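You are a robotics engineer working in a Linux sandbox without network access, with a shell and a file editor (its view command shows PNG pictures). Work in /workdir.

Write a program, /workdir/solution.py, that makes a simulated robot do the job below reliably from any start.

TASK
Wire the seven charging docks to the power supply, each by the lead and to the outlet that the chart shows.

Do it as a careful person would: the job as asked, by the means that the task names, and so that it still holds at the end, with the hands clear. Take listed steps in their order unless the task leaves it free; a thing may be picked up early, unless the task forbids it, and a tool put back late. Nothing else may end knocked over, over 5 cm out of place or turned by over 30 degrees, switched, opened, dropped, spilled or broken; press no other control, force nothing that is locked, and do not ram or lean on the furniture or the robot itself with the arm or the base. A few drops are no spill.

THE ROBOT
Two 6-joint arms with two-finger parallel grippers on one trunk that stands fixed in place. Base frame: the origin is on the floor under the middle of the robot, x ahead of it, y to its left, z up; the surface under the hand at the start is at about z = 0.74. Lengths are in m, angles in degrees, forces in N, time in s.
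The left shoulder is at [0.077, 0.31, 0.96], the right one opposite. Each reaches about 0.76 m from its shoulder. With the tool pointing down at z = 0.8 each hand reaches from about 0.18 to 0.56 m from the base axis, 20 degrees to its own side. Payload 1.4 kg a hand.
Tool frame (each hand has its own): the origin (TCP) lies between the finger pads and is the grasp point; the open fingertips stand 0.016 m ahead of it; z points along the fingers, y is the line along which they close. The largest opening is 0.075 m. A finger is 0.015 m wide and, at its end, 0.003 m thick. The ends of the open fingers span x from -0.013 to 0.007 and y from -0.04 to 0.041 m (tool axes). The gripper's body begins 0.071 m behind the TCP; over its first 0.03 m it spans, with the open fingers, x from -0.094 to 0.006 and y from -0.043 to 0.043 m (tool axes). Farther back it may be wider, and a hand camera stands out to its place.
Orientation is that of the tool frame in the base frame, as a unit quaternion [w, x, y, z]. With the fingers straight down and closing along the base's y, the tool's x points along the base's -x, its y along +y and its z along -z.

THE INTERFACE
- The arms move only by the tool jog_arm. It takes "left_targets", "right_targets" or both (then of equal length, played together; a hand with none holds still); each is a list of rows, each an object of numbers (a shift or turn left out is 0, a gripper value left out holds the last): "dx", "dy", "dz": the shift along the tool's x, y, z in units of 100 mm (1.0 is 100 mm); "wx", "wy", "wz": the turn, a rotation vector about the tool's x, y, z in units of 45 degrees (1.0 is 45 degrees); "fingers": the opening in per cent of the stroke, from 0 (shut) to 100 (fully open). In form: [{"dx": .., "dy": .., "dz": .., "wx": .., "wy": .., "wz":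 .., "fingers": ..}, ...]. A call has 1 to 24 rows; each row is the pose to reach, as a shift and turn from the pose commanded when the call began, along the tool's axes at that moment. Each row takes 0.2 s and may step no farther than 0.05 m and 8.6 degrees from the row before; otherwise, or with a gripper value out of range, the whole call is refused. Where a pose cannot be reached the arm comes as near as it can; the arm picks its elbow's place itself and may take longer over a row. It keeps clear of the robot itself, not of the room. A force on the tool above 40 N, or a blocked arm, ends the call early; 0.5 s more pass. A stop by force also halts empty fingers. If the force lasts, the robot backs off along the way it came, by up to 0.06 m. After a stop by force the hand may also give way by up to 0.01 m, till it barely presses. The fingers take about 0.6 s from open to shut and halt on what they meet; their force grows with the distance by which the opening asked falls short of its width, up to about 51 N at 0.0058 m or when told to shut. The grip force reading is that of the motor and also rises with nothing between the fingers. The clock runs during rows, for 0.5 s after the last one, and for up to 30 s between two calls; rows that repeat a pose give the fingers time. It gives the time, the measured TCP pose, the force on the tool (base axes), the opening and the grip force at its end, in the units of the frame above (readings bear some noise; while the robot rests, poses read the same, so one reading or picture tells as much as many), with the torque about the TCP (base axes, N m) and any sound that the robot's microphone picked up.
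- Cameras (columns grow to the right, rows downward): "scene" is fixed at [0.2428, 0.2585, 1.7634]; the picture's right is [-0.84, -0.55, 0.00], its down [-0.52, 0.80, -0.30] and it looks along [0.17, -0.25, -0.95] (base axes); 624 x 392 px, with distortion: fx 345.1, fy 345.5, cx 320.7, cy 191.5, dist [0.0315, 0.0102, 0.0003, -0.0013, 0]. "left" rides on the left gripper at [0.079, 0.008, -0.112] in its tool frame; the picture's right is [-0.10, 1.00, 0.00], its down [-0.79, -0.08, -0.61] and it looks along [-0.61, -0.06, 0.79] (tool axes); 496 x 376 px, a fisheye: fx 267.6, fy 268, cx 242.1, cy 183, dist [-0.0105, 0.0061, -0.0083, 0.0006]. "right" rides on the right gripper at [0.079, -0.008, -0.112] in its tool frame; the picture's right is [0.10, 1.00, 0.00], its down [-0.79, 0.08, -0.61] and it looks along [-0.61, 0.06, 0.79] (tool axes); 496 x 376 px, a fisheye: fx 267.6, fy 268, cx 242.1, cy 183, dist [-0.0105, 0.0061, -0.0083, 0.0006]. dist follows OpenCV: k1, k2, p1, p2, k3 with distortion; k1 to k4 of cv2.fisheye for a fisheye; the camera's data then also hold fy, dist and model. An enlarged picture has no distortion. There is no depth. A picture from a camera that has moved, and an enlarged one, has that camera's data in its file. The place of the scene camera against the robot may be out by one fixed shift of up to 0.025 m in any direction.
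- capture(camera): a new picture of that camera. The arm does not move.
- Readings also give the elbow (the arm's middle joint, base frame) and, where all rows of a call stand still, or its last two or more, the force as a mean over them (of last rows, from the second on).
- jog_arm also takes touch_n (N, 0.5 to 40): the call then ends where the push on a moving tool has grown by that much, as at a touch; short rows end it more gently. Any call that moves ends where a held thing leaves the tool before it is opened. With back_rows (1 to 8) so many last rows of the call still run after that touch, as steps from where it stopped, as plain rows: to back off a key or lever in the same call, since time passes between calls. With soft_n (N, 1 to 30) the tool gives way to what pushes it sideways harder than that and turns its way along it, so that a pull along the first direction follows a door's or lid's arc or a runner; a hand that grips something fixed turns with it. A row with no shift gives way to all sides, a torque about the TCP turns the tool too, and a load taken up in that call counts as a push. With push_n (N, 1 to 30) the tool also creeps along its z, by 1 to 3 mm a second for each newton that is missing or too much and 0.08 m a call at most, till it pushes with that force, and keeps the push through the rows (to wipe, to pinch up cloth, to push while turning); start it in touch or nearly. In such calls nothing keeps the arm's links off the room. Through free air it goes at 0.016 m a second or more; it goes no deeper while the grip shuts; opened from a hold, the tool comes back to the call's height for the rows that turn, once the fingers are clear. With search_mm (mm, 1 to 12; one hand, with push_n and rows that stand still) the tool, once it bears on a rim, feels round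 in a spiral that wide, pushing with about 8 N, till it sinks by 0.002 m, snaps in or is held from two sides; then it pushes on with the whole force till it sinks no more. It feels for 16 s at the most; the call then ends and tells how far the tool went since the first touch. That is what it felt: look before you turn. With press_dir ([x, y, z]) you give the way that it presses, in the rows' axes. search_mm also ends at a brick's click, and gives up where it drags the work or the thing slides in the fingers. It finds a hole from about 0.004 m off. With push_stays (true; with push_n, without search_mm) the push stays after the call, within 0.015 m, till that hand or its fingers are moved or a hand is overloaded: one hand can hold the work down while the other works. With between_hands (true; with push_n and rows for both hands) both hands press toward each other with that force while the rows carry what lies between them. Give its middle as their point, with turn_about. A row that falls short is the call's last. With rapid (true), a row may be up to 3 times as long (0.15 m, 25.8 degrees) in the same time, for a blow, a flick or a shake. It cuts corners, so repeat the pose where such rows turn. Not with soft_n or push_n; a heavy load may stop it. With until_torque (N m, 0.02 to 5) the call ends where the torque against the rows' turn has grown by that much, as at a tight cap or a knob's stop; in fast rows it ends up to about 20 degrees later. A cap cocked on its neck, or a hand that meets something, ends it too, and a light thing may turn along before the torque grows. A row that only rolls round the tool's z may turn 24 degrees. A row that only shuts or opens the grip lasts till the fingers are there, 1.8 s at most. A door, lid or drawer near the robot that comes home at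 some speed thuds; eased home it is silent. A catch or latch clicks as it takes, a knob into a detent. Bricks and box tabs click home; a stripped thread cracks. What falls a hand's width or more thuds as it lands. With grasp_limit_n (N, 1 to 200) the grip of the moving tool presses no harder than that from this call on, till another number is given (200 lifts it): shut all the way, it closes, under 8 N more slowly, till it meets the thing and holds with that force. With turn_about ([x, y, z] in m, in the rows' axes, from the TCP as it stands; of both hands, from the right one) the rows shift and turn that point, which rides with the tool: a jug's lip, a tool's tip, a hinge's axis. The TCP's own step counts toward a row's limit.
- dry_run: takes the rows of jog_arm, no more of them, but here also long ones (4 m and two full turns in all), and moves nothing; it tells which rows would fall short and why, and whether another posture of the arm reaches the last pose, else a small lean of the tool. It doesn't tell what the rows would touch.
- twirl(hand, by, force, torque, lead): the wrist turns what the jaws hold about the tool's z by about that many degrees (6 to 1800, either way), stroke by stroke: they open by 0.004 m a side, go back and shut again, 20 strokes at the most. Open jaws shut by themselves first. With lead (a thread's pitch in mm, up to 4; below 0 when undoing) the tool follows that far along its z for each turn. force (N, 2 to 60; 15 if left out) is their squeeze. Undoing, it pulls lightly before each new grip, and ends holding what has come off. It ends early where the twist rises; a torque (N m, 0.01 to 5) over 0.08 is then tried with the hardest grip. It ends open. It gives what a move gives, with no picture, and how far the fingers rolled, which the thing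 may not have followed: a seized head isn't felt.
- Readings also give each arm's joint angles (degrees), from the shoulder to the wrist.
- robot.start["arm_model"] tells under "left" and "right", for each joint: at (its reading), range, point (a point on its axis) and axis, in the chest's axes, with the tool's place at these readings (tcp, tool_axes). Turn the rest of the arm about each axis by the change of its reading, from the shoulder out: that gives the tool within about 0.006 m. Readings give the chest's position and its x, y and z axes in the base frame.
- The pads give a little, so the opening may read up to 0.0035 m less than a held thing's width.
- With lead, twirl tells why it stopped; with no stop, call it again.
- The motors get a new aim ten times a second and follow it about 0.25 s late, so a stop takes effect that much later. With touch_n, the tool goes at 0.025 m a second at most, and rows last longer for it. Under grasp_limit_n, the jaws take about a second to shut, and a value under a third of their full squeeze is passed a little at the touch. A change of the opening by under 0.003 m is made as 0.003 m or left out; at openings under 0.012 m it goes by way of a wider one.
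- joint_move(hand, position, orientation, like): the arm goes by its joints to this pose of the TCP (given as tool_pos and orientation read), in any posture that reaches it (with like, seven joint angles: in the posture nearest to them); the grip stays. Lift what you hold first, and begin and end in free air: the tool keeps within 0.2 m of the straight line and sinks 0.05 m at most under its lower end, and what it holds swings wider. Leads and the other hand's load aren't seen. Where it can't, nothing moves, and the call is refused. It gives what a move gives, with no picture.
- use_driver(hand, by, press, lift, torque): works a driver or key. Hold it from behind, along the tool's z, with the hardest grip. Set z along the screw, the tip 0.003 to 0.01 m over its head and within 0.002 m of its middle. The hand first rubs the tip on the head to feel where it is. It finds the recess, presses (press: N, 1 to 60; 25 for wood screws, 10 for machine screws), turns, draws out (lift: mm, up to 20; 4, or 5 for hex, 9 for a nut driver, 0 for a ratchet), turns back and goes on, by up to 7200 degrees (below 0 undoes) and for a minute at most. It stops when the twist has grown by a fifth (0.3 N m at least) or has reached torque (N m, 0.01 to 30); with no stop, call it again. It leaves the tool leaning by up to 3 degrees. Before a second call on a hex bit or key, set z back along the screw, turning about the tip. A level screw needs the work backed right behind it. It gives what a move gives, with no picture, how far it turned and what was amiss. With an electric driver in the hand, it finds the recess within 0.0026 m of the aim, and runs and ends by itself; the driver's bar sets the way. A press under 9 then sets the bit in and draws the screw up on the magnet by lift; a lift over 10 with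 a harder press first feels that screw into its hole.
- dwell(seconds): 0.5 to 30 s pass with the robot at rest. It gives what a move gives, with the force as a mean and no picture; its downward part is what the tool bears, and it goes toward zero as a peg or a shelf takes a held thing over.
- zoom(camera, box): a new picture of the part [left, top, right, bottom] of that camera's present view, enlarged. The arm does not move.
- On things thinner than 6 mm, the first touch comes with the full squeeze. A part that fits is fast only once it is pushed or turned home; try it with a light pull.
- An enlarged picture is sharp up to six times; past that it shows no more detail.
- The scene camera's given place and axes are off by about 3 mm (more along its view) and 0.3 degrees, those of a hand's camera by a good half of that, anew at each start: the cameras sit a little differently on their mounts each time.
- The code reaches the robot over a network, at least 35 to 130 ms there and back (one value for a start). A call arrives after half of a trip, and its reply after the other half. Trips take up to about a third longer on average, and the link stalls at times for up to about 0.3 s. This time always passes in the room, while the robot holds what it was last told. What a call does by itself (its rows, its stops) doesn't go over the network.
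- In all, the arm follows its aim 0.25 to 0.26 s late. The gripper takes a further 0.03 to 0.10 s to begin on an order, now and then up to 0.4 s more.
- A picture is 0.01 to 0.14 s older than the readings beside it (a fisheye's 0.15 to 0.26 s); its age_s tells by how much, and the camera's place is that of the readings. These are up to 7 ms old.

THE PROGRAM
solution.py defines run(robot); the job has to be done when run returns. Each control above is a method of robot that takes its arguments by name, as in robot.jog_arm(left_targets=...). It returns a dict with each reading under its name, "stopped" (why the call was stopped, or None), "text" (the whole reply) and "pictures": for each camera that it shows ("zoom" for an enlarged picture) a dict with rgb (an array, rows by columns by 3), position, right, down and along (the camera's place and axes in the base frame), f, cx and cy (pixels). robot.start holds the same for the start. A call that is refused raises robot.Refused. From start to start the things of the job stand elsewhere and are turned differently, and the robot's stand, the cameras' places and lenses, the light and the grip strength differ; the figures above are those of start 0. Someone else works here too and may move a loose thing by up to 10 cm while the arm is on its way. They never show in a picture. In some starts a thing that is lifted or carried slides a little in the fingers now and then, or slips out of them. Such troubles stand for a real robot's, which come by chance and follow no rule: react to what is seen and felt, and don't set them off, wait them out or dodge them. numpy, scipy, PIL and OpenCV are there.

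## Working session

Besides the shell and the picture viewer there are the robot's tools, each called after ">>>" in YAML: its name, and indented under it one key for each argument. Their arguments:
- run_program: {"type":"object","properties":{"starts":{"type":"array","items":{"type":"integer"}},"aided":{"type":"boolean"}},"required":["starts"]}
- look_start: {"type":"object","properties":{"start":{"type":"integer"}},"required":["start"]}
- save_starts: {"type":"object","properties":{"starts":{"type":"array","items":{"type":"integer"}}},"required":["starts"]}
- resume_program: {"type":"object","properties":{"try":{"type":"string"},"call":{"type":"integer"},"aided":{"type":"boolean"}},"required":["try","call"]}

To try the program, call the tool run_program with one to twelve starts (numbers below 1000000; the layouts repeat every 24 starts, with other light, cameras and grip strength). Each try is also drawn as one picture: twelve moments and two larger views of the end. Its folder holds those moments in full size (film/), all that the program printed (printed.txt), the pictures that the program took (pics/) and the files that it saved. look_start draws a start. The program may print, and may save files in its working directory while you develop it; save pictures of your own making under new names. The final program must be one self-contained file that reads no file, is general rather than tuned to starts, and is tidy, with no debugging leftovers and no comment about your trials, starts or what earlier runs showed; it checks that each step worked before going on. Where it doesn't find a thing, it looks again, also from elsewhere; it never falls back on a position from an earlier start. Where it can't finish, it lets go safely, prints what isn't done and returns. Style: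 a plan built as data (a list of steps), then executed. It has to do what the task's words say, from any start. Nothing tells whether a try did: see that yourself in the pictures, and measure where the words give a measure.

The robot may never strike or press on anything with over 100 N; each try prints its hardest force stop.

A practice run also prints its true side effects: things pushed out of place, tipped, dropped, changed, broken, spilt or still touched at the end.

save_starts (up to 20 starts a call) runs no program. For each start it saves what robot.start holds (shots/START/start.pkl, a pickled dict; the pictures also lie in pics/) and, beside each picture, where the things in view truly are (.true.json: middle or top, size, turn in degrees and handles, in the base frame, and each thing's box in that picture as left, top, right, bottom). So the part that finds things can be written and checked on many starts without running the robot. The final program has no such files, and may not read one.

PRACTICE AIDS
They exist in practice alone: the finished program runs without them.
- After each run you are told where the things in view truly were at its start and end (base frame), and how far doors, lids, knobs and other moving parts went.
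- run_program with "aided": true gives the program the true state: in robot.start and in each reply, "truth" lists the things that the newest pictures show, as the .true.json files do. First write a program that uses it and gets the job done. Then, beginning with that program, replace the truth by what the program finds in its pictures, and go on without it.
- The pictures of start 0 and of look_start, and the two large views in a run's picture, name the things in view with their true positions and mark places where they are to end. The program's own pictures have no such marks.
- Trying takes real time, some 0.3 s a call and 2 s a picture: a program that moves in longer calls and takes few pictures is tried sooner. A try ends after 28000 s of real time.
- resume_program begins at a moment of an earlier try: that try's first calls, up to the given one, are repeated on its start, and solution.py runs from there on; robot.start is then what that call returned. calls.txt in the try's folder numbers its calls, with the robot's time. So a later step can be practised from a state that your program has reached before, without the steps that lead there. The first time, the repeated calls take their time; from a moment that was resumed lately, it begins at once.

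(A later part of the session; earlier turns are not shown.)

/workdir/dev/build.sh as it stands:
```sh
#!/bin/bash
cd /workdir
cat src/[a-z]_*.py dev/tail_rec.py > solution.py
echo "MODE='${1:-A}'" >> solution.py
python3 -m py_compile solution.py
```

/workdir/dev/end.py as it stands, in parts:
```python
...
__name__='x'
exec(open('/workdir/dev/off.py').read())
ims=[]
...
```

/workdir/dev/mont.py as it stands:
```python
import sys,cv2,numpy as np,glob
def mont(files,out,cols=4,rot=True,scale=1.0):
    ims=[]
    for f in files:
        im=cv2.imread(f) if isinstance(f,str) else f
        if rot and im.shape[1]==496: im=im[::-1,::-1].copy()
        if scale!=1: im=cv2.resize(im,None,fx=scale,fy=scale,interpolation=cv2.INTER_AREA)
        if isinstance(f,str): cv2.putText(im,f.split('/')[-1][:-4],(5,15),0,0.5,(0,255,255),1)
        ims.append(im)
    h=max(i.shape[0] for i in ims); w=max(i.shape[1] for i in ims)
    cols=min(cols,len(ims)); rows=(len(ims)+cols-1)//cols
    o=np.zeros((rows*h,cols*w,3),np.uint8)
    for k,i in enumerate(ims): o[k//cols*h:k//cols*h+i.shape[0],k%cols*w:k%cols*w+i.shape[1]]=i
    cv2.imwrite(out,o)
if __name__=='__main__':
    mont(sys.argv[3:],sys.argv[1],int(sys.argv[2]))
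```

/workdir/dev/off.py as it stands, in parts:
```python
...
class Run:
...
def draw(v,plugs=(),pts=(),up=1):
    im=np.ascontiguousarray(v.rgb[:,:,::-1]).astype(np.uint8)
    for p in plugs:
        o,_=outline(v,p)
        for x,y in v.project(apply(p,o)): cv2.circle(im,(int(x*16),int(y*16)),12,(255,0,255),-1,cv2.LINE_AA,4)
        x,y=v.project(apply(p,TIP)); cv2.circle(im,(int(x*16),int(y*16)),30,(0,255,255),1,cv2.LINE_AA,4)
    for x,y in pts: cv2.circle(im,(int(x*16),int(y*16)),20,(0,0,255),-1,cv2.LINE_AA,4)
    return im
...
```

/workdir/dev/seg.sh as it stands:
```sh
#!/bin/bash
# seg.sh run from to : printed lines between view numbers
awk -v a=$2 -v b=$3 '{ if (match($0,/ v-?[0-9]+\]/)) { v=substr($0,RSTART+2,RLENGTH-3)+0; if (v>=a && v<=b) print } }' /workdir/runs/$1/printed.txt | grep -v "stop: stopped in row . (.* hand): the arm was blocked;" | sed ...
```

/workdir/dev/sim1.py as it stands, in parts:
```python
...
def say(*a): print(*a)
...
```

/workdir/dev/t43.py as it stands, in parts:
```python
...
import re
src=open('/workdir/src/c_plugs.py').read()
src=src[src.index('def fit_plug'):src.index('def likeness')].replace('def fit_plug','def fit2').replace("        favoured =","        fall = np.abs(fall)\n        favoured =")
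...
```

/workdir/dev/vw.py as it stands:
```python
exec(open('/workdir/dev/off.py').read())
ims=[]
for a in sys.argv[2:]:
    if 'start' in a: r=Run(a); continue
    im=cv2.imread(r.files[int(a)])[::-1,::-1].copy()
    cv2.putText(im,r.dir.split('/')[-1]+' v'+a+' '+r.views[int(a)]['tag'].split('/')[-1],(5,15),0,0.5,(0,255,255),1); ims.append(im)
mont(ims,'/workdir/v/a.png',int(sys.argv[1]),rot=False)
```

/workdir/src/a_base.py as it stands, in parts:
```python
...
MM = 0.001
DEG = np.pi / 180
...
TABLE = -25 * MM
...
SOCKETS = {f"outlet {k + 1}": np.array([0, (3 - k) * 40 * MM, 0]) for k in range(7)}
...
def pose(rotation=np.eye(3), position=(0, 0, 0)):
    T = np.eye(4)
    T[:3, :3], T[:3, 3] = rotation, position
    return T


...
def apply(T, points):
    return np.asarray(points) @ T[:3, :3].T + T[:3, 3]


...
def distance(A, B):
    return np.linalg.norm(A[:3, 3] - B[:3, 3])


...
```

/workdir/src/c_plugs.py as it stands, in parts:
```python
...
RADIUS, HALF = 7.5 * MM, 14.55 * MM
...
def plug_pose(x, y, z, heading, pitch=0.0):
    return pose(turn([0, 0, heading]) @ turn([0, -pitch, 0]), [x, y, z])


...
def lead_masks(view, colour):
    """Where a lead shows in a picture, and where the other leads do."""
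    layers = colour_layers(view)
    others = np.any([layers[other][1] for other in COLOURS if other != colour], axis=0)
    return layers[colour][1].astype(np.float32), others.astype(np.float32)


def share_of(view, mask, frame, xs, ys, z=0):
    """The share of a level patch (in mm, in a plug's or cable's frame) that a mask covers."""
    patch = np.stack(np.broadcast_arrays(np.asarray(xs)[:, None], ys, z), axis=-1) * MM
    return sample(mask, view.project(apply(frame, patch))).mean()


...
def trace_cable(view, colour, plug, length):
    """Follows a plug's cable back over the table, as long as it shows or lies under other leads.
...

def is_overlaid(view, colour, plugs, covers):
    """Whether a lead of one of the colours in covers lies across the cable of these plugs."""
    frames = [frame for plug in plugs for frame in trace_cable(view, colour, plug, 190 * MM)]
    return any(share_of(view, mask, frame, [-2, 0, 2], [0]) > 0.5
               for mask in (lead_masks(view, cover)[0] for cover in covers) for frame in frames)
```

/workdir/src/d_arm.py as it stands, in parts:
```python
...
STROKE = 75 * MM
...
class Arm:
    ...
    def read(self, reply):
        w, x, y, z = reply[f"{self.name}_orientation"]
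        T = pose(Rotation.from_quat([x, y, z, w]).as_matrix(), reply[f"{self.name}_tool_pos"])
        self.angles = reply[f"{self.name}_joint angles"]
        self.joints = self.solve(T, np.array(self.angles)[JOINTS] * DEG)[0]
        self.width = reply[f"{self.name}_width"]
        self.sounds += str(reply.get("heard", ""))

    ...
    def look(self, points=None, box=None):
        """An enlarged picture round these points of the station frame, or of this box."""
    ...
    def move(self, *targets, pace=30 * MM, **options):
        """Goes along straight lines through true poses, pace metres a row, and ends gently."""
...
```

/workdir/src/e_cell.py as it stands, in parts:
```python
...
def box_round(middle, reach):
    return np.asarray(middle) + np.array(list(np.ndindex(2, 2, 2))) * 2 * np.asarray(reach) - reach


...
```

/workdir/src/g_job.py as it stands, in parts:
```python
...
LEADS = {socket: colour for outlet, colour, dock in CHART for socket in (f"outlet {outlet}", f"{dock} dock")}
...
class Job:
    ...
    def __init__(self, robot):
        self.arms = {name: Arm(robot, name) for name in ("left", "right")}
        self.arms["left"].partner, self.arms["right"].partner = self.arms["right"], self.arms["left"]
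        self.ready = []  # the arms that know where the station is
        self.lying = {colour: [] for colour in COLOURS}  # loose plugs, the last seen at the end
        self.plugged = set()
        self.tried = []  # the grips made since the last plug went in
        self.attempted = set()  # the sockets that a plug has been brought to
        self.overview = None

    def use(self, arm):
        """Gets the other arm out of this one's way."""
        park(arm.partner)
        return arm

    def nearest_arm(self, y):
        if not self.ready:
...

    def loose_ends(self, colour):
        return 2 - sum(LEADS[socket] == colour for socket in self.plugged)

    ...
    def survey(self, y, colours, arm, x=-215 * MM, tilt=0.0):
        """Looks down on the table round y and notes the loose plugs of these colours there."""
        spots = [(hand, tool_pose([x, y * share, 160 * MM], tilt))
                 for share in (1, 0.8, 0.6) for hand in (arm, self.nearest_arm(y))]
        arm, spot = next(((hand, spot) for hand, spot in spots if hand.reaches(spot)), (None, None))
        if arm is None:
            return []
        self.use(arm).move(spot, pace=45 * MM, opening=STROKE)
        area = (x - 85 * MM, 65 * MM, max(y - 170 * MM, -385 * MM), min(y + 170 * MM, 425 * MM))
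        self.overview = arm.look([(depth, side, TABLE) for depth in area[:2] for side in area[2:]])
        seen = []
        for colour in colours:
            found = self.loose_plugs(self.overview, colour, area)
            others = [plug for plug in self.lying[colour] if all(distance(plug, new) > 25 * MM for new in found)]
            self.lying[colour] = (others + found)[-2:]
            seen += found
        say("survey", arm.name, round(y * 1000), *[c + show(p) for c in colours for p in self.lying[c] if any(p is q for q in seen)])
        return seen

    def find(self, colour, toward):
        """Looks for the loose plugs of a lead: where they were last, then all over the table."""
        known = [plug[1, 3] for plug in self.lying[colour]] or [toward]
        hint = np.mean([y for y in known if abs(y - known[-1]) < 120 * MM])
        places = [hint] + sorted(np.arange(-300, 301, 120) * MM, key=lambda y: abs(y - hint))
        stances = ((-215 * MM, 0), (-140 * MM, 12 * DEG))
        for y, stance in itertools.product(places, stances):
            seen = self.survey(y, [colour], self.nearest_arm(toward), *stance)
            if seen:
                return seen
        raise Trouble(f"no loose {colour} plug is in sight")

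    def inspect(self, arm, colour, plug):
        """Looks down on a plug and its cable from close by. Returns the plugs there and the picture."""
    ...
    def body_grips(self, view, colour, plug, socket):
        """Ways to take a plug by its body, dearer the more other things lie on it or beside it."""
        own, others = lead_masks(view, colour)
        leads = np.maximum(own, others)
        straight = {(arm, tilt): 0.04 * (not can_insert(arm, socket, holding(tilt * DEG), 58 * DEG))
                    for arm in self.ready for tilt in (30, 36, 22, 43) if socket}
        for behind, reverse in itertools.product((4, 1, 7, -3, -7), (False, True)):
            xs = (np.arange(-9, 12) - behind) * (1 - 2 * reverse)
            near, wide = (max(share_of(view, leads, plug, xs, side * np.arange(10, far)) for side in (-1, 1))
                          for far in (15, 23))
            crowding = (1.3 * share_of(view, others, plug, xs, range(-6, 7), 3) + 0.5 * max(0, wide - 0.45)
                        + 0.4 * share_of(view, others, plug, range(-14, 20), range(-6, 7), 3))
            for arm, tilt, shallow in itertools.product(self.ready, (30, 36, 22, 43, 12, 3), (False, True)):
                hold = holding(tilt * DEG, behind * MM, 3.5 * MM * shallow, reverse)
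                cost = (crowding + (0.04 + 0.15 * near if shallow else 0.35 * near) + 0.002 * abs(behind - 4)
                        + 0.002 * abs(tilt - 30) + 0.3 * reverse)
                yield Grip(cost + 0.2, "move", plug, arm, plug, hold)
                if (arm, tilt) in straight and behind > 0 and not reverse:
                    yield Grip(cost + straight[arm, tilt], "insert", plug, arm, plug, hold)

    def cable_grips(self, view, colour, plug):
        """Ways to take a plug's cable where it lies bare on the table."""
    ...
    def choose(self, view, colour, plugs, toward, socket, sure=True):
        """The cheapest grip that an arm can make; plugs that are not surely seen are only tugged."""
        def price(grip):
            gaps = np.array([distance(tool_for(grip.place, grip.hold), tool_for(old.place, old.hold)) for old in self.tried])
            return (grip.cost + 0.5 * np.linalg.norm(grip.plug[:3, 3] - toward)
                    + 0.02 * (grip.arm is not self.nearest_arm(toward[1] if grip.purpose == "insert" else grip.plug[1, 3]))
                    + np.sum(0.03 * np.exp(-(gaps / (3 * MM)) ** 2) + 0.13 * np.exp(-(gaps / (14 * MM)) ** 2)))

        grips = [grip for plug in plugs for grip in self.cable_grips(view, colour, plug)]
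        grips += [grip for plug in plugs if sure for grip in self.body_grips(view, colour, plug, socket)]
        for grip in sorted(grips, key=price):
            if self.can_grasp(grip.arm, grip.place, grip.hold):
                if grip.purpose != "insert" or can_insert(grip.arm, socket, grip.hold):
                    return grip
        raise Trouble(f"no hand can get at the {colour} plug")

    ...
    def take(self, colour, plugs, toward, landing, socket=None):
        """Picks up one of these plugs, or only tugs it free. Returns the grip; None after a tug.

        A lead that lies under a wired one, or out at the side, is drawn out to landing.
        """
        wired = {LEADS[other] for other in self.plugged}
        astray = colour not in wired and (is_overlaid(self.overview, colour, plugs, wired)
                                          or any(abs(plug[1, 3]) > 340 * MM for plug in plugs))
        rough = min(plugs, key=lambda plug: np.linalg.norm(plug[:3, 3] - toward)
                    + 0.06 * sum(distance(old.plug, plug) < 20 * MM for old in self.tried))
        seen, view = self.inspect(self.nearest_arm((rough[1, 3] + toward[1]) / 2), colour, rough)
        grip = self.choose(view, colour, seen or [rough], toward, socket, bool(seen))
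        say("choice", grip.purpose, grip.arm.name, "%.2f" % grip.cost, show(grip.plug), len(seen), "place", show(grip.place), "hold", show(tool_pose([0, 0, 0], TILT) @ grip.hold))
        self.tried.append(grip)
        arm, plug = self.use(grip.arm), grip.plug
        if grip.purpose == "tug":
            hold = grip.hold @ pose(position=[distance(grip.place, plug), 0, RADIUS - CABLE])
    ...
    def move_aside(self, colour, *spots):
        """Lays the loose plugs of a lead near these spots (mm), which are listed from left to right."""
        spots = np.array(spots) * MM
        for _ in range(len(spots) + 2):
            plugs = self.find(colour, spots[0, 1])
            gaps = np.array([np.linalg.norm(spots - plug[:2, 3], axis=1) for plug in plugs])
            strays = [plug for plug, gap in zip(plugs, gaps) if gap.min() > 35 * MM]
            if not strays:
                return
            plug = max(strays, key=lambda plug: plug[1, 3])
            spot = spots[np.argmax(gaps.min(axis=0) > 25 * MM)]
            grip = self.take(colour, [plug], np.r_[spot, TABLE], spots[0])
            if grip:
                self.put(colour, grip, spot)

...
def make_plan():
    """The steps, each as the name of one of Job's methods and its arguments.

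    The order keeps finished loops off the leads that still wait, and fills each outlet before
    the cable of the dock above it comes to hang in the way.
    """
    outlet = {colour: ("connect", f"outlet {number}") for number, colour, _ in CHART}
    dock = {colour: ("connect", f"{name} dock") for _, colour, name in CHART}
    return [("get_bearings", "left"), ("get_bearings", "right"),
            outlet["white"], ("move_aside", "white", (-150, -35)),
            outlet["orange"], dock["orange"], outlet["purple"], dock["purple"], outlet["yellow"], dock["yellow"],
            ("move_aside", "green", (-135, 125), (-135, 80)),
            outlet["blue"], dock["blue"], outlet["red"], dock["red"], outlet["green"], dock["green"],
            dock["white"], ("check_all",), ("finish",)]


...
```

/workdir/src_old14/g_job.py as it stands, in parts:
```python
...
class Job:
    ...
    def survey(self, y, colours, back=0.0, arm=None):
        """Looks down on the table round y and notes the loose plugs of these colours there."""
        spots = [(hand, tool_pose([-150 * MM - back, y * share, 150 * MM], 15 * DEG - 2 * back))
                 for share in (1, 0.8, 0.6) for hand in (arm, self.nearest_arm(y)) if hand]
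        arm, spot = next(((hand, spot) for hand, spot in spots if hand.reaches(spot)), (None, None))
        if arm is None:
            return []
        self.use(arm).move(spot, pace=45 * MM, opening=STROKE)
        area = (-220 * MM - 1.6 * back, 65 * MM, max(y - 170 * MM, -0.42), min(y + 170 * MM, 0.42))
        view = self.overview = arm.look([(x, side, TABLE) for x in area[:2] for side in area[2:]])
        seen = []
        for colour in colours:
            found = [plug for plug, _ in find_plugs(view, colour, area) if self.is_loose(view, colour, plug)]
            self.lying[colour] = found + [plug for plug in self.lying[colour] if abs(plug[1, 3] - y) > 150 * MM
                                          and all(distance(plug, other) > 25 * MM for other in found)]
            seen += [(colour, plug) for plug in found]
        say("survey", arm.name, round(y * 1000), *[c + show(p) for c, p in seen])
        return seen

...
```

View /workdir/v/a.png

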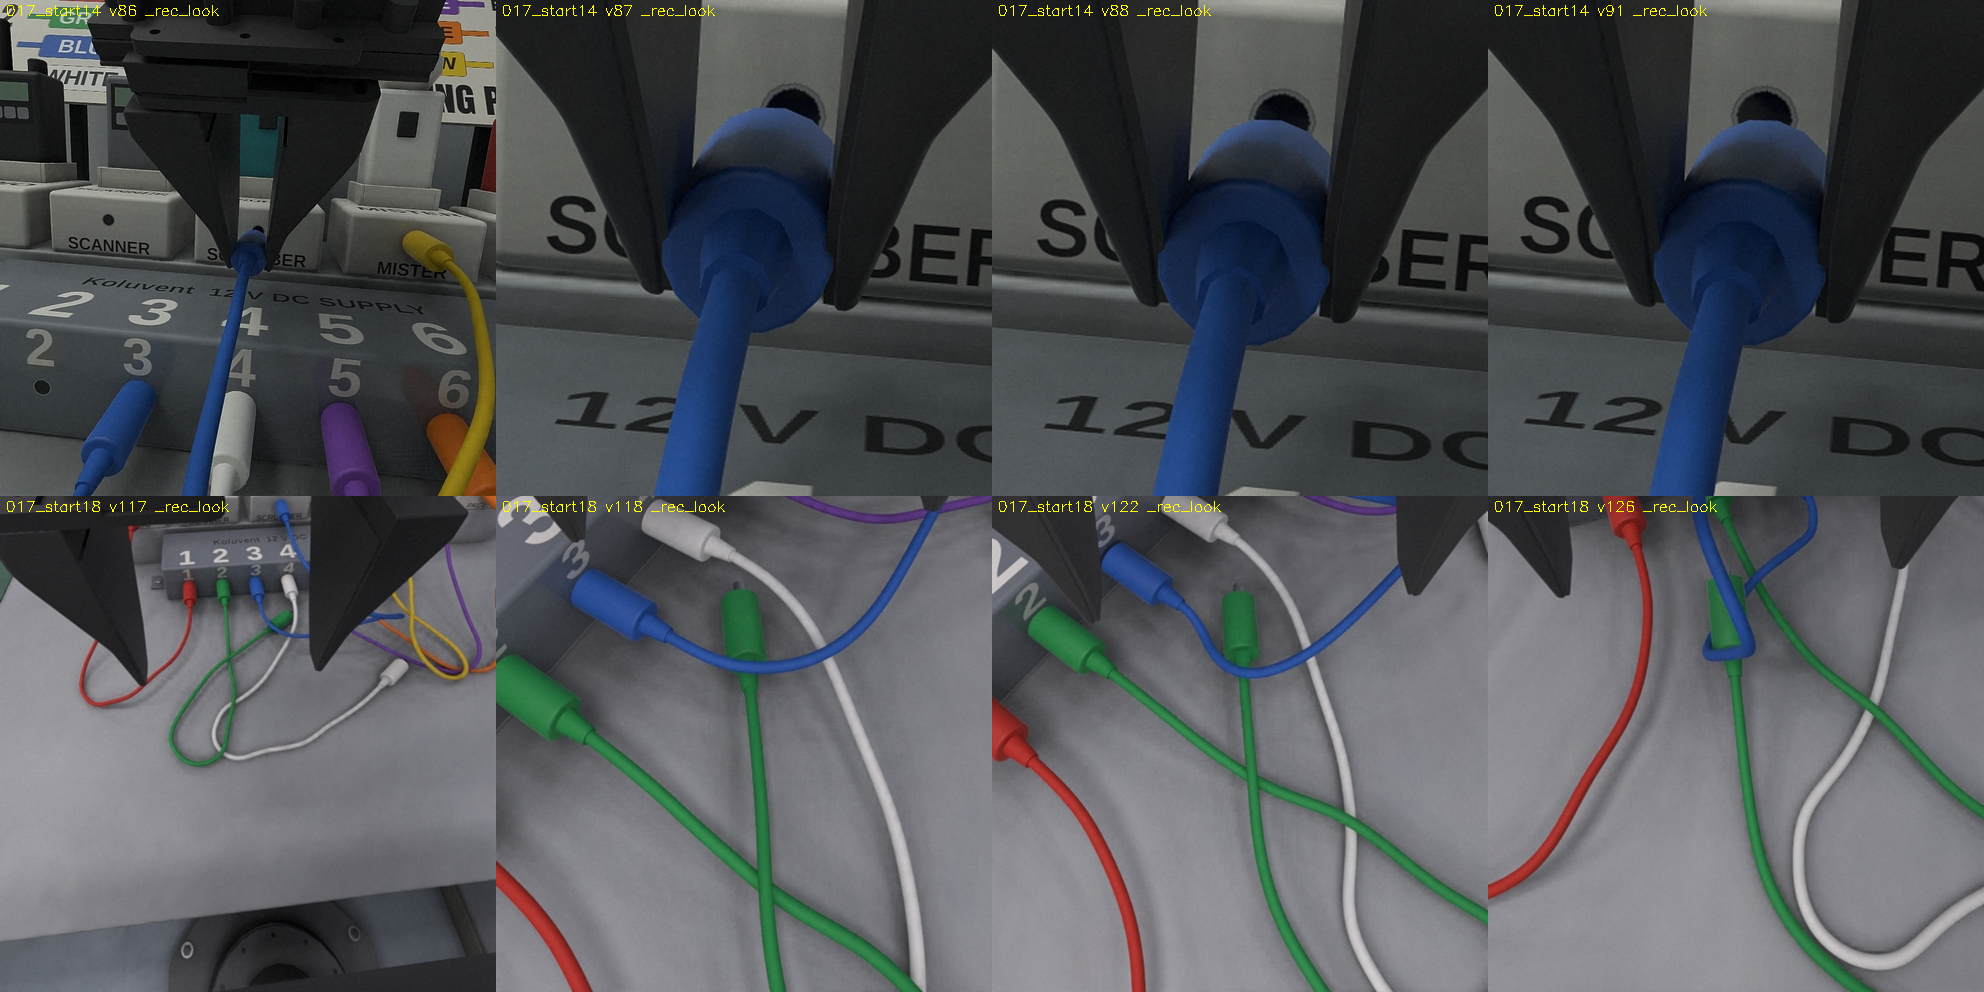

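```bash
cd /workdir; dev/seg.sh 017_start11 25 37 150 | grep -E "survey|put|choice"; dev/seg.sh 017_start11 124 184 150 | grep -E "white|choice|tug|put|fit|TROUBLE"; python3 dev/vw.py 4 017_start11 125 126 127 128 167 168 169 171
```

```text
[c79 v26] survey right -101 white(-87.4 -114.9 -18.9 h-34.1 p-5.7)
[c81 v27] choice move right 0.20 (-84.5 -113.4 -18.0 h-36.6 p-3.2) 1 place (-84.5 -113.4 -18.0 h-36.6 p-3.2) hold (12.0 0.0 -11.0 h0.0 p0.0)
[c89 v29] put white (-140.0 -30.0 -17.5 h0.0 p0.0)
[c98 v30] survey right -30 white(-65.7 -96.7 -19.1 h-31.7 p-5.7)
[c100 v31] choice move right 0.20 (-64.1 -95.0 -17.9 h-33.9 p-2.5) 1 place (-64.1 -95.0 -17.9 h-33.9 p-2.5) hold (12.0 0.0 -11.0 h0.0 p0.0)
[c108 v33] put white (-110.0 -30.0 -17.5 h0.0 p0.0)
[c117 v34] survey right -30 white(-55.8 -68.7 -19.0 h-18.6 p-6.6)
[c119 v35] choice move right 0.20 (-56.7 -67.9 -16.9 h-20.0 p-2.1) 1 place (-56.7 -67.9 -16.9 h-20.0 p-2.1) hold (12.0 0.0 -11.0 h0.0 p0.0)
[c127 v37] put white (-140.0 -10.0 -17.5 h0.0 p0.0)
[c664 v138] TROUBLE no loose white plug is in sight
[c698 v152] TROUBLE no loose white plug is in sight
[c732 v166] TROUBLE no loose white plug is in sight
[c735 v167] survey right -20 white(-59.4 -43.2 -17.9 h-176.6 p2.4)
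[c737 v168] choice tug right 0.27 (-54.6 -44.6 -17.0 h8.8 p-2.5) 1 place (-98.3 -52.1 -22.7 h12.8 p0.0) hold (5.7 0.0 -9.4 h0.0 p27.0)
[c737 v168] tug white (-110.0 -20.0 -17.5 h0.0 p0.0)
[c754 v170] survey right -15 white(-88.5 -43.4 -18.8 h-12.4 p-5.1)
[c756 v171] choice insert left 0.02 (-88.1 -45.6 -17.3 h-13.2 p-2.9) 1 place (-88.1 -45.6 -17.3 h-13.2 p-2.9) hold (15.2 0.0 -12.7 h0.0 p-6.0)
[c769 v173] fit False draped False
[c769 v173] put white (-140.0 0.0 -17.5 h0.0 p0.0)
[c779 v174] survey right -10 white(-102.9 -51.2 -18.9 h-34.1 p-4.9)
[c781 v175] choice insert left 0.02 (-102.0 -53.6 -17.4 h-36.1 p-2.1) 1 place (-102.0 -53.6 -17.4 h-36.1 p-2.1) hold (15.2 0.0 -12.7 h0.0 p-6.0)
[c792 v177] fit False draped False
[c792 v177] put white (-110.0 -10.0 -17.5 h0.0 p0.0)
[c802 v178] survey right -5 white(-98.1 -22.3 -18.8 h-11.3 p-4.4)
[c804 v179] choice insert left 0.01 (-97.4 -25.9 -17.0 h-12.1 p-2.4) 1 place (-97.4 -25.9 -17.0 h-12.1 p-2.4) hold (12.2 0.0 -12.3 h0.0 p-6.0)
[c816 v181] fit True draped False
```

View /workdir/v/a.png

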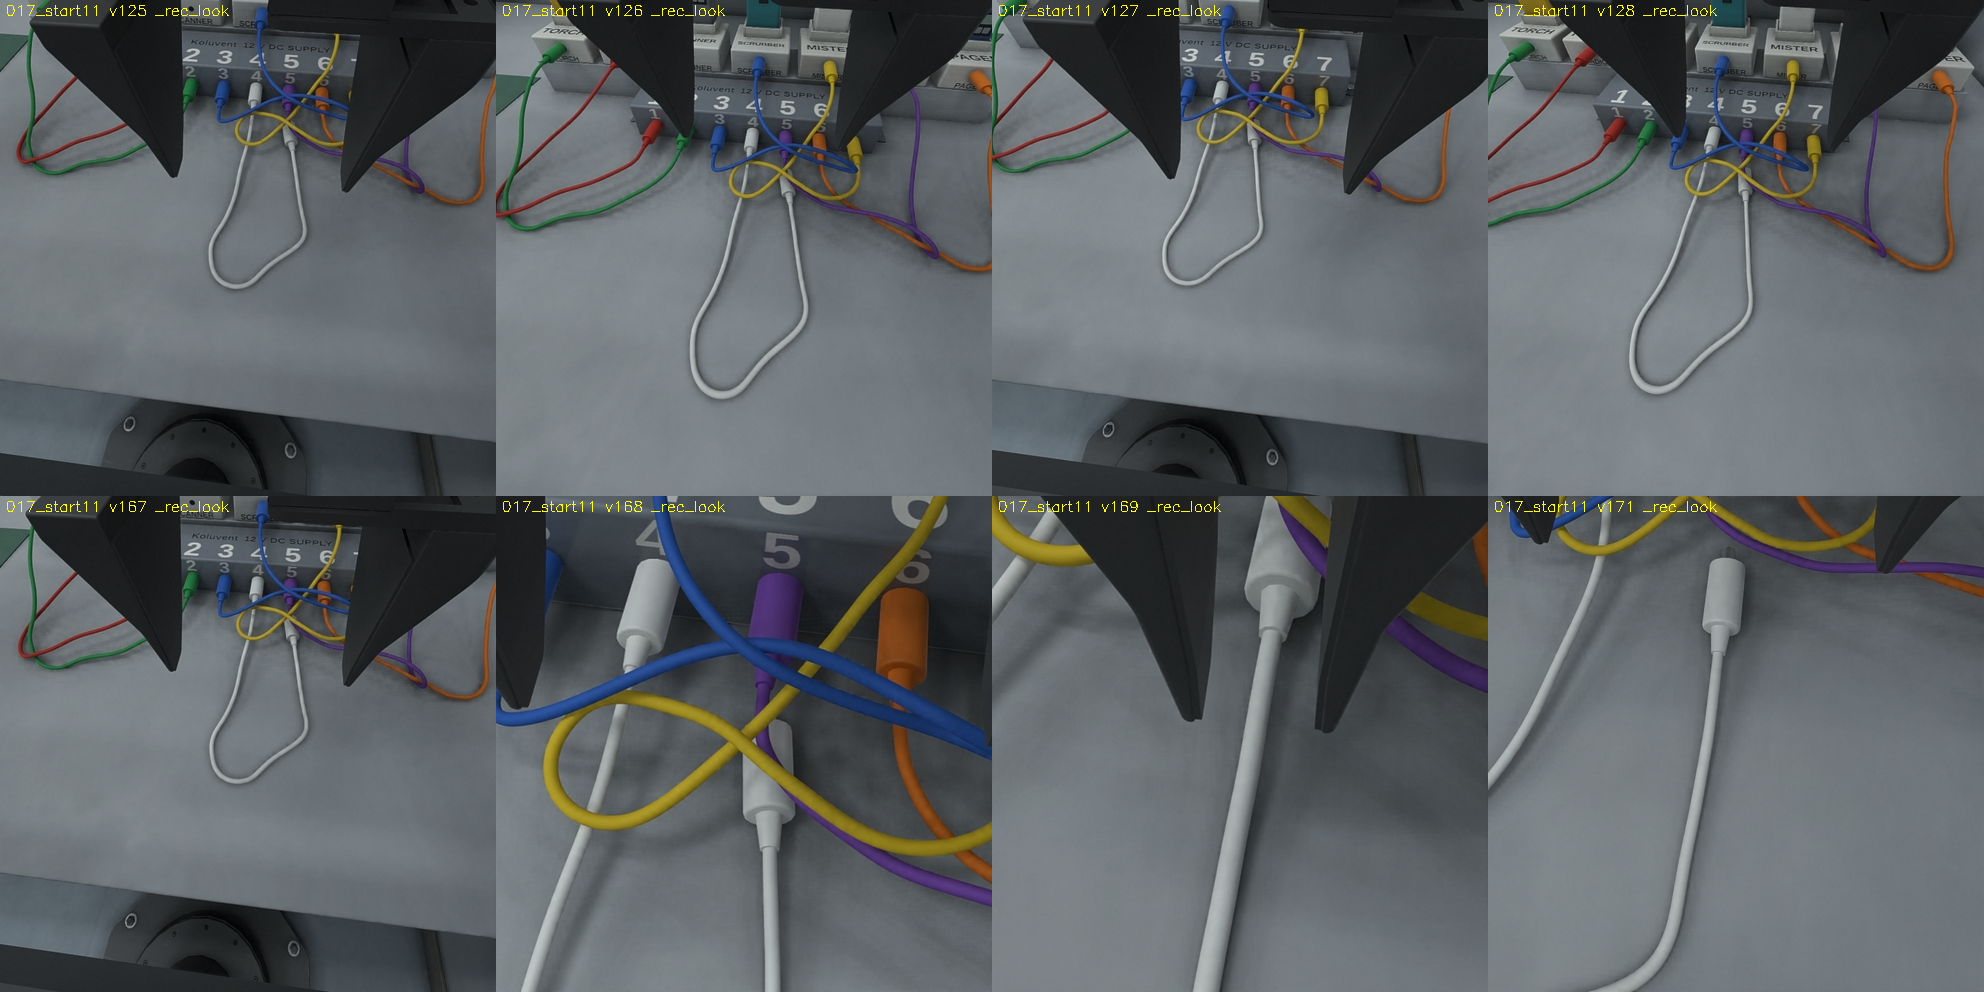

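```bash
cd /workdir; for r in runs/017_* ; do echo "## $r"; grep -E "white" $r/printed.txt | grep -vE "=====|TROUBLE" | sed -E 's/.*(\[c[0-9]+ v[0-9]+\]).*survey.*(white\([^)]*\)( white\([^)]*\))?).*/\1 \2/' | cut -c1-130; done; dev/seg.sh 017_start11 171 181 | grep -E "held|down|hover"
```

```text
## runs/017_start11
[c21 v8] white(-96.8 -101.6 -19.0 h7.1 p-3.4)
[c42 v18] white(-93.3 -103.6 -19.2 h7.7 p-5.6)
[c46 v20] white(-100.1 -55.4 -18.8 h9.0 p-5.6)
[c79 v26] white(-87.4 -114.9 -18.9 h-34.1 p-5.7)
[c89 v29] put white (-140.0 -30.0 -17.5 h0.0 p0.0)
[c98 v30] white(-65.7 -96.7 -19.1 h-31.7 p-5.7)
[c108 v33] put white (-110.0 -30.0 -17.5 h0.0 p0.0)
[c117 v34] white(-55.8 -68.7 -19.0 h-18.6 p-6.6)
[c127 v37] put white (-140.0 -10.0 -17.5 h0.0 p0.0)
[c735 v167] white(-59.4 -43.2 -17.9 h-176.6 p2.4)
[c737 v168] tug white (-110.0 -20.0 -17.5 h0.0 p0.0)
[c754 v170] white(-88.5 -43.4 -18.8 h-12.4 p-5.1)
[c769 v173] put white (-140.0 0.0 -17.5 h0.0 p0.0)
[c779 v174] white(-102.9 -51.2 -18.9 h-34.1 p-4.9)
[c792 v177] put white (-110.0 -10.0 -17.5 h0.0 p0.0)
[c802 v178] white(-98.1 -22.3 -18.8 h-11.3 p-4.4)
## runs/017_start14
[c42 v18] white(-24.3 -116.8 -18.6 h18.5 p-2.8)
[c44 v19] white(-24.7 -119.1 -18.4 h15.3 p-0.1)
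[c46 v20] white(-24.9 -117.0 -18.8 h18.2 p-4.9)
[c78 v26] white(-64.0 -83.3 -18.6 h-16.4 p-5.1)
[c89 v29] put white (-140.0 0.0 -17.5 h0.0 p0.0)
[c100 v30] white(-119.7 -35.9 -19.2 h-21.4 p-4.1)
[c754 v137] white(-112.0 -64.5 -18.9 h-31.5 p-5.0)
## runs/017_start18
[c42 v18] white(-62.8 -115.5 -19.4 h-9.5 p-8.4)
[c46 v20] white(-54.4 -70.0 -18.9 h-8.3 p-7.2)
[c83 v26] white(-78.1 -92.7 -18.8 h-26.9 p-6.9)
[c94 v29] put white (-140.0 -40.0 -17.5 h0.0 p0.0)
[c103 v30] white(-123.9 -92.4 -19.8 h-53.1 p-3.0)
[c113 v33] put white (-110.0 -50.0 -17.5 h0.0 p0.0)
[c122 v34] white(-94.5 -88.4 -19.2 h-38.7 p-6.0)
[c132 v37] put white (-140.0 -40.0 -17.5 h0.0 p0.0)
[c742 v134] white(-132.9 -87.7 -18.5 h-53.4 p-2.3)
## runs/017_start9
[c34 v14] white(-56.6 -108.7 -18.9 h15.7 p-4.6)
[c36 v15] white(-67.1 -63.5 -17.8 h16.4 p-0.7)
[c38 v16] white(-57.5 -105.7 -18.9 h16.0 p-5.1)
[c74 v22] white(-61.3 -103.8 -19.0 h-18.6 p-6.3)
[c84 v25] put white (-140.0 -40.0 -17.5 h0.0 p0.0)
[c94 v26] white(-89.3 -77.0 -19.2 h-10.0 p-7.3)
[c104 v29] put white (-110.0 -40.0 -17.5 h0.0 p0.0)
[c113 v30] white(-93.2 -57.9 -19.3 h-2.2 p-7.2)
[c123 v33] put white (-110.0 -30.0 -17.5 h0.0 p0.0)
[c620 v114] white(-49.4 -62.2 -18.2 h-178.2 p1.1)
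[c760 v172] hover (-86.1 -45.2 -15.6 h-13.0 p-0.2) 1.00 (-89.3 -44.3 -13.6 h-13.3 p-2.1) 1.00 (-94.4 -42.9 -5.8 h-14.4 p-0.8) 0.33 (-86.4 -45.1 -15.4 h-13.0 p-0.2) 1.00
[c766 v172] down -0.2 [-1.71 3.31 -0.2 ]
[c769 v173] held (19.3 0.9 -13.4 h1.0 p-7.1) 0.5 heel [-15.95 -0.6 -5.45] expected [-13.37 0. -5.56] w 0.0133
[c785 v176] hover (-100.8 -53.7 -16.1 h-35.8 p-0.3) 1.00 (-103.2 -51.6 -14.2 h-36.1 p-2.2) 1.00 (-106.4 -49.0 -5.6 h-37.2 p0.1) 0.31 (-101.0 -53.5 -16.0 h-35.8 p-0.3) 1.0
[c789 v176] down -0.4 [-1.96 2.14 -0.41]
[c792 v177] held (19.3 1.6 -12.7 h1.2 p-3.4) 0.48 heel [-16.27 -1.29 -5.1 ] expected [-13.43 0. -5.91] w 0.0133
[c808 v180] hover (-97.5 -24.9 -15.8 h-11.8 p-0.3) 0.89 (-100.7 -24.0 -13.7 h-12.2 p-2.3) 0.89 (-106.3 -22.6 -6.2 h-12.9 p-1.4) 0.26 (-97.9 -24.8 -15.6 h-11.8 p-0.3) 0.89
[c813 v180] down -0.9 [-0.81 1.12 -0.89]
[c816 v181] held (14.6 1.5 -11.8 h-0.7 p-4.6) 0.57 heel [-11.36 -1.6 -5.96] expected [-9.55 0. -6.47] w 0.0136
```

```bash
cd /workdir; python3 - <<'E'
import glob,re,collections
st=collections.defaultdict(lambda:[0,0,0])
for f in sorted(glob.glob('runs/01[2-7]_*/printed.txt')):
    cur=None;sock=None
    for l in open(f):
        m=re.search(r"===== connect \('(.*)',",l)
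        if m: sock=m.group(1); cur=None
        m=re.search(r"choice insert (\w+).*hold \(([-\d.]+) [-\d.]+ ([-\d.]+) h[-\d.]+ p([-\d.]+)\)",l)
        if m: cur=('dock' if sock and 'dock' in sock else 'outlet',round(30-float(m.group(4)))); first=True
        if cur and '] socket' in l:
            st[cur][0]+=first; st[cur][1]+=1; first=False
        if cur and 'does not go' in l: st[cur][2]+=1
for k in sorted(st): print(k,st[k])
E
```

```text
('dock', 22) [2, 2, 0]
('dock', 30) [50, 51, 0]
('dock', 36) [2, 2, 0]
('dock', 43) [2, 6, 1]
('outlet', 30) [53, 56, 0]
('outlet', 36) [1, 1, 0]
('outlet', 43) [1, 1, 0]
```

```bash
cd /workdir; cp -r src src_old17; python3 - <<'E'
import re
def sub(f,a,b):
    s=open(f).read(); assert s.count(a)==1,(f,a,s.count(a)); open(f,'w').write(s.replace(a,b))
c='src/c_plugs.py'; g='src/g_job.py'
s=open(c).read(); i=s.index('def is_overlaid')
s=s[:i]+'''def last_crossing(view, colour, plug, covers, length):
    """How far behind a plug's middle a lead of the colours in covers still lies across it; else 0."""
    frames = [plug @ pose(position=[-back * MM, 0, 0]) for back in (5, 10, 15)] + trace_cable(view, colour, plug, length)
    return max((distance(frame, plug) for mask in (lead_masks(view, cover)[0] for cover in covers)
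                for frame in frames if share_of(view, mask, frame, [-2, 0, 2], [0]) > 0.5), default=0.0)


'''
open(c,'w').write(s)
sub(g,'''        places = [hint] + sorted(np.arange(-300, 301, 120) * MM, key=lambda y: abs(y - hint))
        stances = ((-215 * MM, 0), (-140 * MM, 12 * DEG))
        for y, stance in itertools.product(places, stances):
            seen = self.survey(y, [colour], self.nearest_arm(toward), *stance)
            if seen:
''','''        arm = self.nearest_arm(toward)
        sweep = np.arange(-300, 301, 100) * MM + np.random.uniform(-30, 30) * MM
        for y in dict.fromkeys([hint, toward, *sorted(sweep, key=lambda y: abs(y - hint))]):
            seen = (self.survey(y, [colour], arm) or self.survey(y, [colour], arm, -140 * MM, 12 * DEG)
                    or self.inspect(arm, colour, plug_pose(-60 * MM, y, TABLE + RADIUS, 0))[0])
            if seen:
''')
sub(g,'''        if arm is None:
            return [plug], self.overview
        self.use(arm).move(spot, pace=40 * MM, opening=STROKE)
        view = arm.look(np.vstack([box_round(plug[:3, 3], [45 * MM, 65 * MM, 0]), apply(plug, [-120 * MM, 0, 0])]))
''','''        view = self.overview
        if arm is not None:
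            self.use(arm).move(spot, pace=40 * MM, opening=STROKE)
            view = arm.look(np.vstack([box_round(plug[:3, 3], [45 * MM, 65 * MM, 0]), apply(plug, [-120 * MM, 0, 0])]))
''')
sub(g,'for arm in self.ready for tilt in (30, 36, 22, 43) if socket}','for arm in self.ready for tilt in (30, 36, 22) if socket}')
sub(g,'''        grips = [grip for plug in plugs for grip in self.cable_grips(view, colour, plug)]
        grips += [grip for plug in plugs if sure for grip in self.body_grips(view, colour, plug, socket)]
''','''        grips, covers = [], self.wired() - {colour} if colour in self.wired() else ()
        for plug in plugs:
            depth = last_crossing(view, colour, plug, covers, 105 * MM)
            say("crossing", round(depth * 1000))
            ways = [*self.cable_grips(view, colour, plug), *(self.body_grips(view, colour, plug, socket) if sure else ())]
            grips += [way._replace(cost=way.cost + 0.45 * (distance(way.place, plug) < depth)) for way in ways]
''')
sub(g,'''        """The cheapest grip that an arm can make; plugs that are not surely seen are only tugged."""
''','''        """The cheapest grip that an arm can make.

        Plugs that are not surely seen are only tugged. So, by preference, is the second plug of
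        a lead that runs under a wired one: lifting it would thread one through the other.
        """
''')
sub(g,'''        wired = {LEADS[other] for other in self.plugged}
        astray = colour not in wired and (is_overlaid(self.overview, colour, plugs, wired)
                                          or any(abs(plug[1, 3]) > 340 * MM for plug in plugs))
''','''        astray = colour not in self.wired() and any(
            abs(plug[1, 3]) > 340 * MM or last_crossing(self.overview, colour, plug, self.wired(), 190 * MM) for plug in plugs)
''')
sub(g,'''    def loose_ends(self, colour):
''','''    def wired(self):
        """The colours of the leads that are plugged in at one end or both."""
        return {LEADS[socket] for socket in self.plugged}

    def loose_ends(self, colour):
''')
sub(g,'''        for _ in range(len(spots) + 2):
''','''        for _ in range(3 * len(spots) - 2):
''')
sub(g,'("move_aside", "white", (-150, -35))','("move_aside", "white", (-150, -60))')
E
dev/build.sh A; cat dev/off.py; cat dev/t32.py | head -40
```

```text
"""offline helpers: load the src modules and recorded views"""
import glob,pickle,sys,os
import numpy as np,cv2
np.set_printoptions(suppress=True,precision=2,linewidth=190)
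for f in sorted(glob.glob('/workdir/src/[a-z]_*.py')): exec(compile(open(f).read(),f,'exec'))
sys.path.insert(0,'/workdir/dev')
from mont import mont
SC=np.r_[[1000]*3,[57.3]*3]
class Run:
    def __init__(s,name):
        s.dir=(glob.glob(f'/workdir/runs/{name}')+glob.glob(f'/workdir/runs/{name}_*'))[0]
        s.log=pickle.load(open(s.dir+'/log.pkl','rb'))
        s.files=sorted(glob.glob(s.dir+'/pics/*zoom.png'),key=lambda f:int(os.path.basename(f).split('_')[0]))
        s.views=s.log['views']; s.calls=s.log['calls']
        z=np.cumsum([c[0]=='zoom' for c in s.calls]); s.files=[s.files[z[d['n']-1]-1] for d in s.views]
    def view(s,k,placed=False):
        d=s.views[k]
        v=View(dict(rgb=cv2.imread(s.files[k])[:,:,::-1],f=d['focal'],cx=d['centre'][0],cy=d['centre'][1]),d['camera' if placed else 'camera0'].copy())
        v.tool=d['tool']; return v
def draw(v,plugs=(),pts=(),up=1):
    im=np.ascontiguousarray(v.rgb[:,:,::-1]).astype(np.uint8)
    for p in plugs:
        o,_=outline(v,p)
        for x,y in v.project(apply(p,o)): cv2.circle(im,(int(x*16),int(y*16)),12,(255,0,255),-1,cv2.LINE_AA,4)
        x,y=v.project(apply(p,TIP)); cv2.circle(im,(int(x*16),int(y*16)),30,(0,255,255),1,cv2.LINE_AA,4)
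    for x,y in pts: cv2.circle(im,(int(x*16),int(y*16)),20,(0,0,255),-1,cv2.LINE_AA,4)
    return im
import json
def station_origin(start):
    t=json.load(open(glob.glob(f'/workdir/shots/{start%24}/pics/*scene*.true.json')[0]))['things']
    return t
def truth_of(r,k,y0):
    rep=r.calls[r.views[k]['n']-1][2]; T=rep.get('truth',[]); T=T.get('things',[]) if isinstance(T,dict) else T
    return [(t['name'].split()[0],np.array(t['centre'])-[0.4955,y0,0.7645],t.get('yaw'),t.get('tilt')) for t in T if t['name'].endswith(' plug')]
__name__='x'
exec(open('/workdir/dev/sim1.py').read())
for name,y0,k,col,sock,plugged in (('014_start2',-.12,97,'blue','outlet 3',['outlet 1','outlet 2']),('014_start2',-.12,72,'white','scanner dock',['outlet 4']),('014_start13',-.07,59,'green','outlet 2',['outlet 1']),('014_start13',-.07,9,'red','outlet 1',[]),('014_start13',-.07,8,'white','outlet 4',[]),('014_start22',-.07,83,'purple','outlet 5',[])):
    r=Run(name); v=r.view(k); job=mkjob(y0); job.overview=v; job.plugged=set(plugged); t=time.time()
    c=v.on_plane(v.centre*0+248,2,TABLE)
    ps=job.loose_plugs(v,col,(-0.3,0.065,c[1]-0.2,c[1]+0.2))
    g=job.choose(v,col,ps,SOCKETS[sock],sock); t1=time.time()
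    hold=g.hold @ pose(position=[distance(g.place, g.plug), 0, RADIUS - CABLE]) if g.purpose=='tug' else g.hold
    spot=job.free_spot(g.arm,g.plug,hold,[min(g.plug[0,3]-.04,CLEAR),g.plug[1,3]],sock)
    print(name,k,[show(p) for p in ps],is_overlaid(v,col,ps),g.purpose,g.arm.name,round(g.cost,2),show(g.place),show(spot),round(t1-t,1),round(time.time()-t1,1))
```

```bash
cd /workdir; python3 - <<'E'
def sub(f,a,b):
    s=open(f).read(); assert s.count(a)==1,(f,a,s.count(a)); open(f,'w').write(s.replace(a,b))
g='src/g_job.py'
sub(g,"sweep = np.arange(-300, 301, 100) * MM + np.random.uniform(-30, 30) * MM","sweep = np.arange(-300, 301, 100) * MM + next(self.stagger)")
sub(g,"        self.overview = None\n","        self.overview = None\n        self.stagger = itertools.cycle((0, 35 * MM, -35 * MM))  # so that no search repeats the last one\n")
E
cat > dev/t33.py <<'E'
__name__='x'
exec(open('/workdir/dev/off.py').read())
import re
ims=[]
for d in sorted(glob.glob('/workdir/runs/01[67]_*')):
    r=Run(d.split('/')[-1]); done=[]; cur=None
    for l in open(d+'/printed.txt'):
        m=re.search(r"===== (\w+) \('([^']*)'",l)
        if m:
            if cur and cur!=m.group(2) and cur in SOCKETS: done.append(cur)
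            cur=m.group(2)
        m=re.search(r"v(\d+)\] choice (\w+) \w+ [\d.]+ \(([-\d.]+) ([-\d.]+) ([-\d.]+) h([-\d.]+) p([-\d.]+)\)",l)
        if m and cur:
            col=LEADS.get(cur,cur); wired={LEADS[s] for s in done}
            if col not in wired: continue
            k=int(m.group(1)); x,y,z,h,p=map(float,m.groups()[2:]); plug=plug_pose(x*MM,y*MM,z*MM,h*DEG,p*DEG)
            v=r.view(k); dep=last_crossing(v,col,plug,wired-{col},105*MM)
            if dep or m.group(2)=='tug':
                print(d[-11:],k,cur,m.group(2),round(dep*1000))
                im=draw(v,[plug])[::-1,::-1].copy(); cv2.putText(im,'%s v%d %s %s %d'%(d[-11:],k,col,m.group(2),dep*1000),(5,15),0,0.5,(0,255,255),1); ims.append(im)
mont(ims[:20],'/workdir/v/a.png',5,rot=False)
E
python3 dev/t33.py
```

```text
016_start13 64 scrubber dock insert 25
016_start13 68 scrubber dock tug 10
016_start13 103 mister dock tug 5
016_start13 150 outlet 4 insert 35
016_start13 154 scanner dock tug 73
016_start13 157 scanner dock tug 68
016_start13 160 scanner dock insert 55
/016_start2 107 mister dock tug 0
016_start22 94 mister dock tug 25
017_start11 57 battery dock insert 104
017_start11 117 torch dock tug 0
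017_start11 120 torch dock insert 25
017_start11 168 scanner dock tug 0
017_start14 138 scanner dock insert 29
017_start18 118 torch dock insert 15
017_start18 122 torch dock insert 25
017_start18 126 torch dock tug 20
/017_start9 53 battery dock insert 55
/017_start9 106 torch dock tug 0
/017_start9 115 scanner dock insert 73
```

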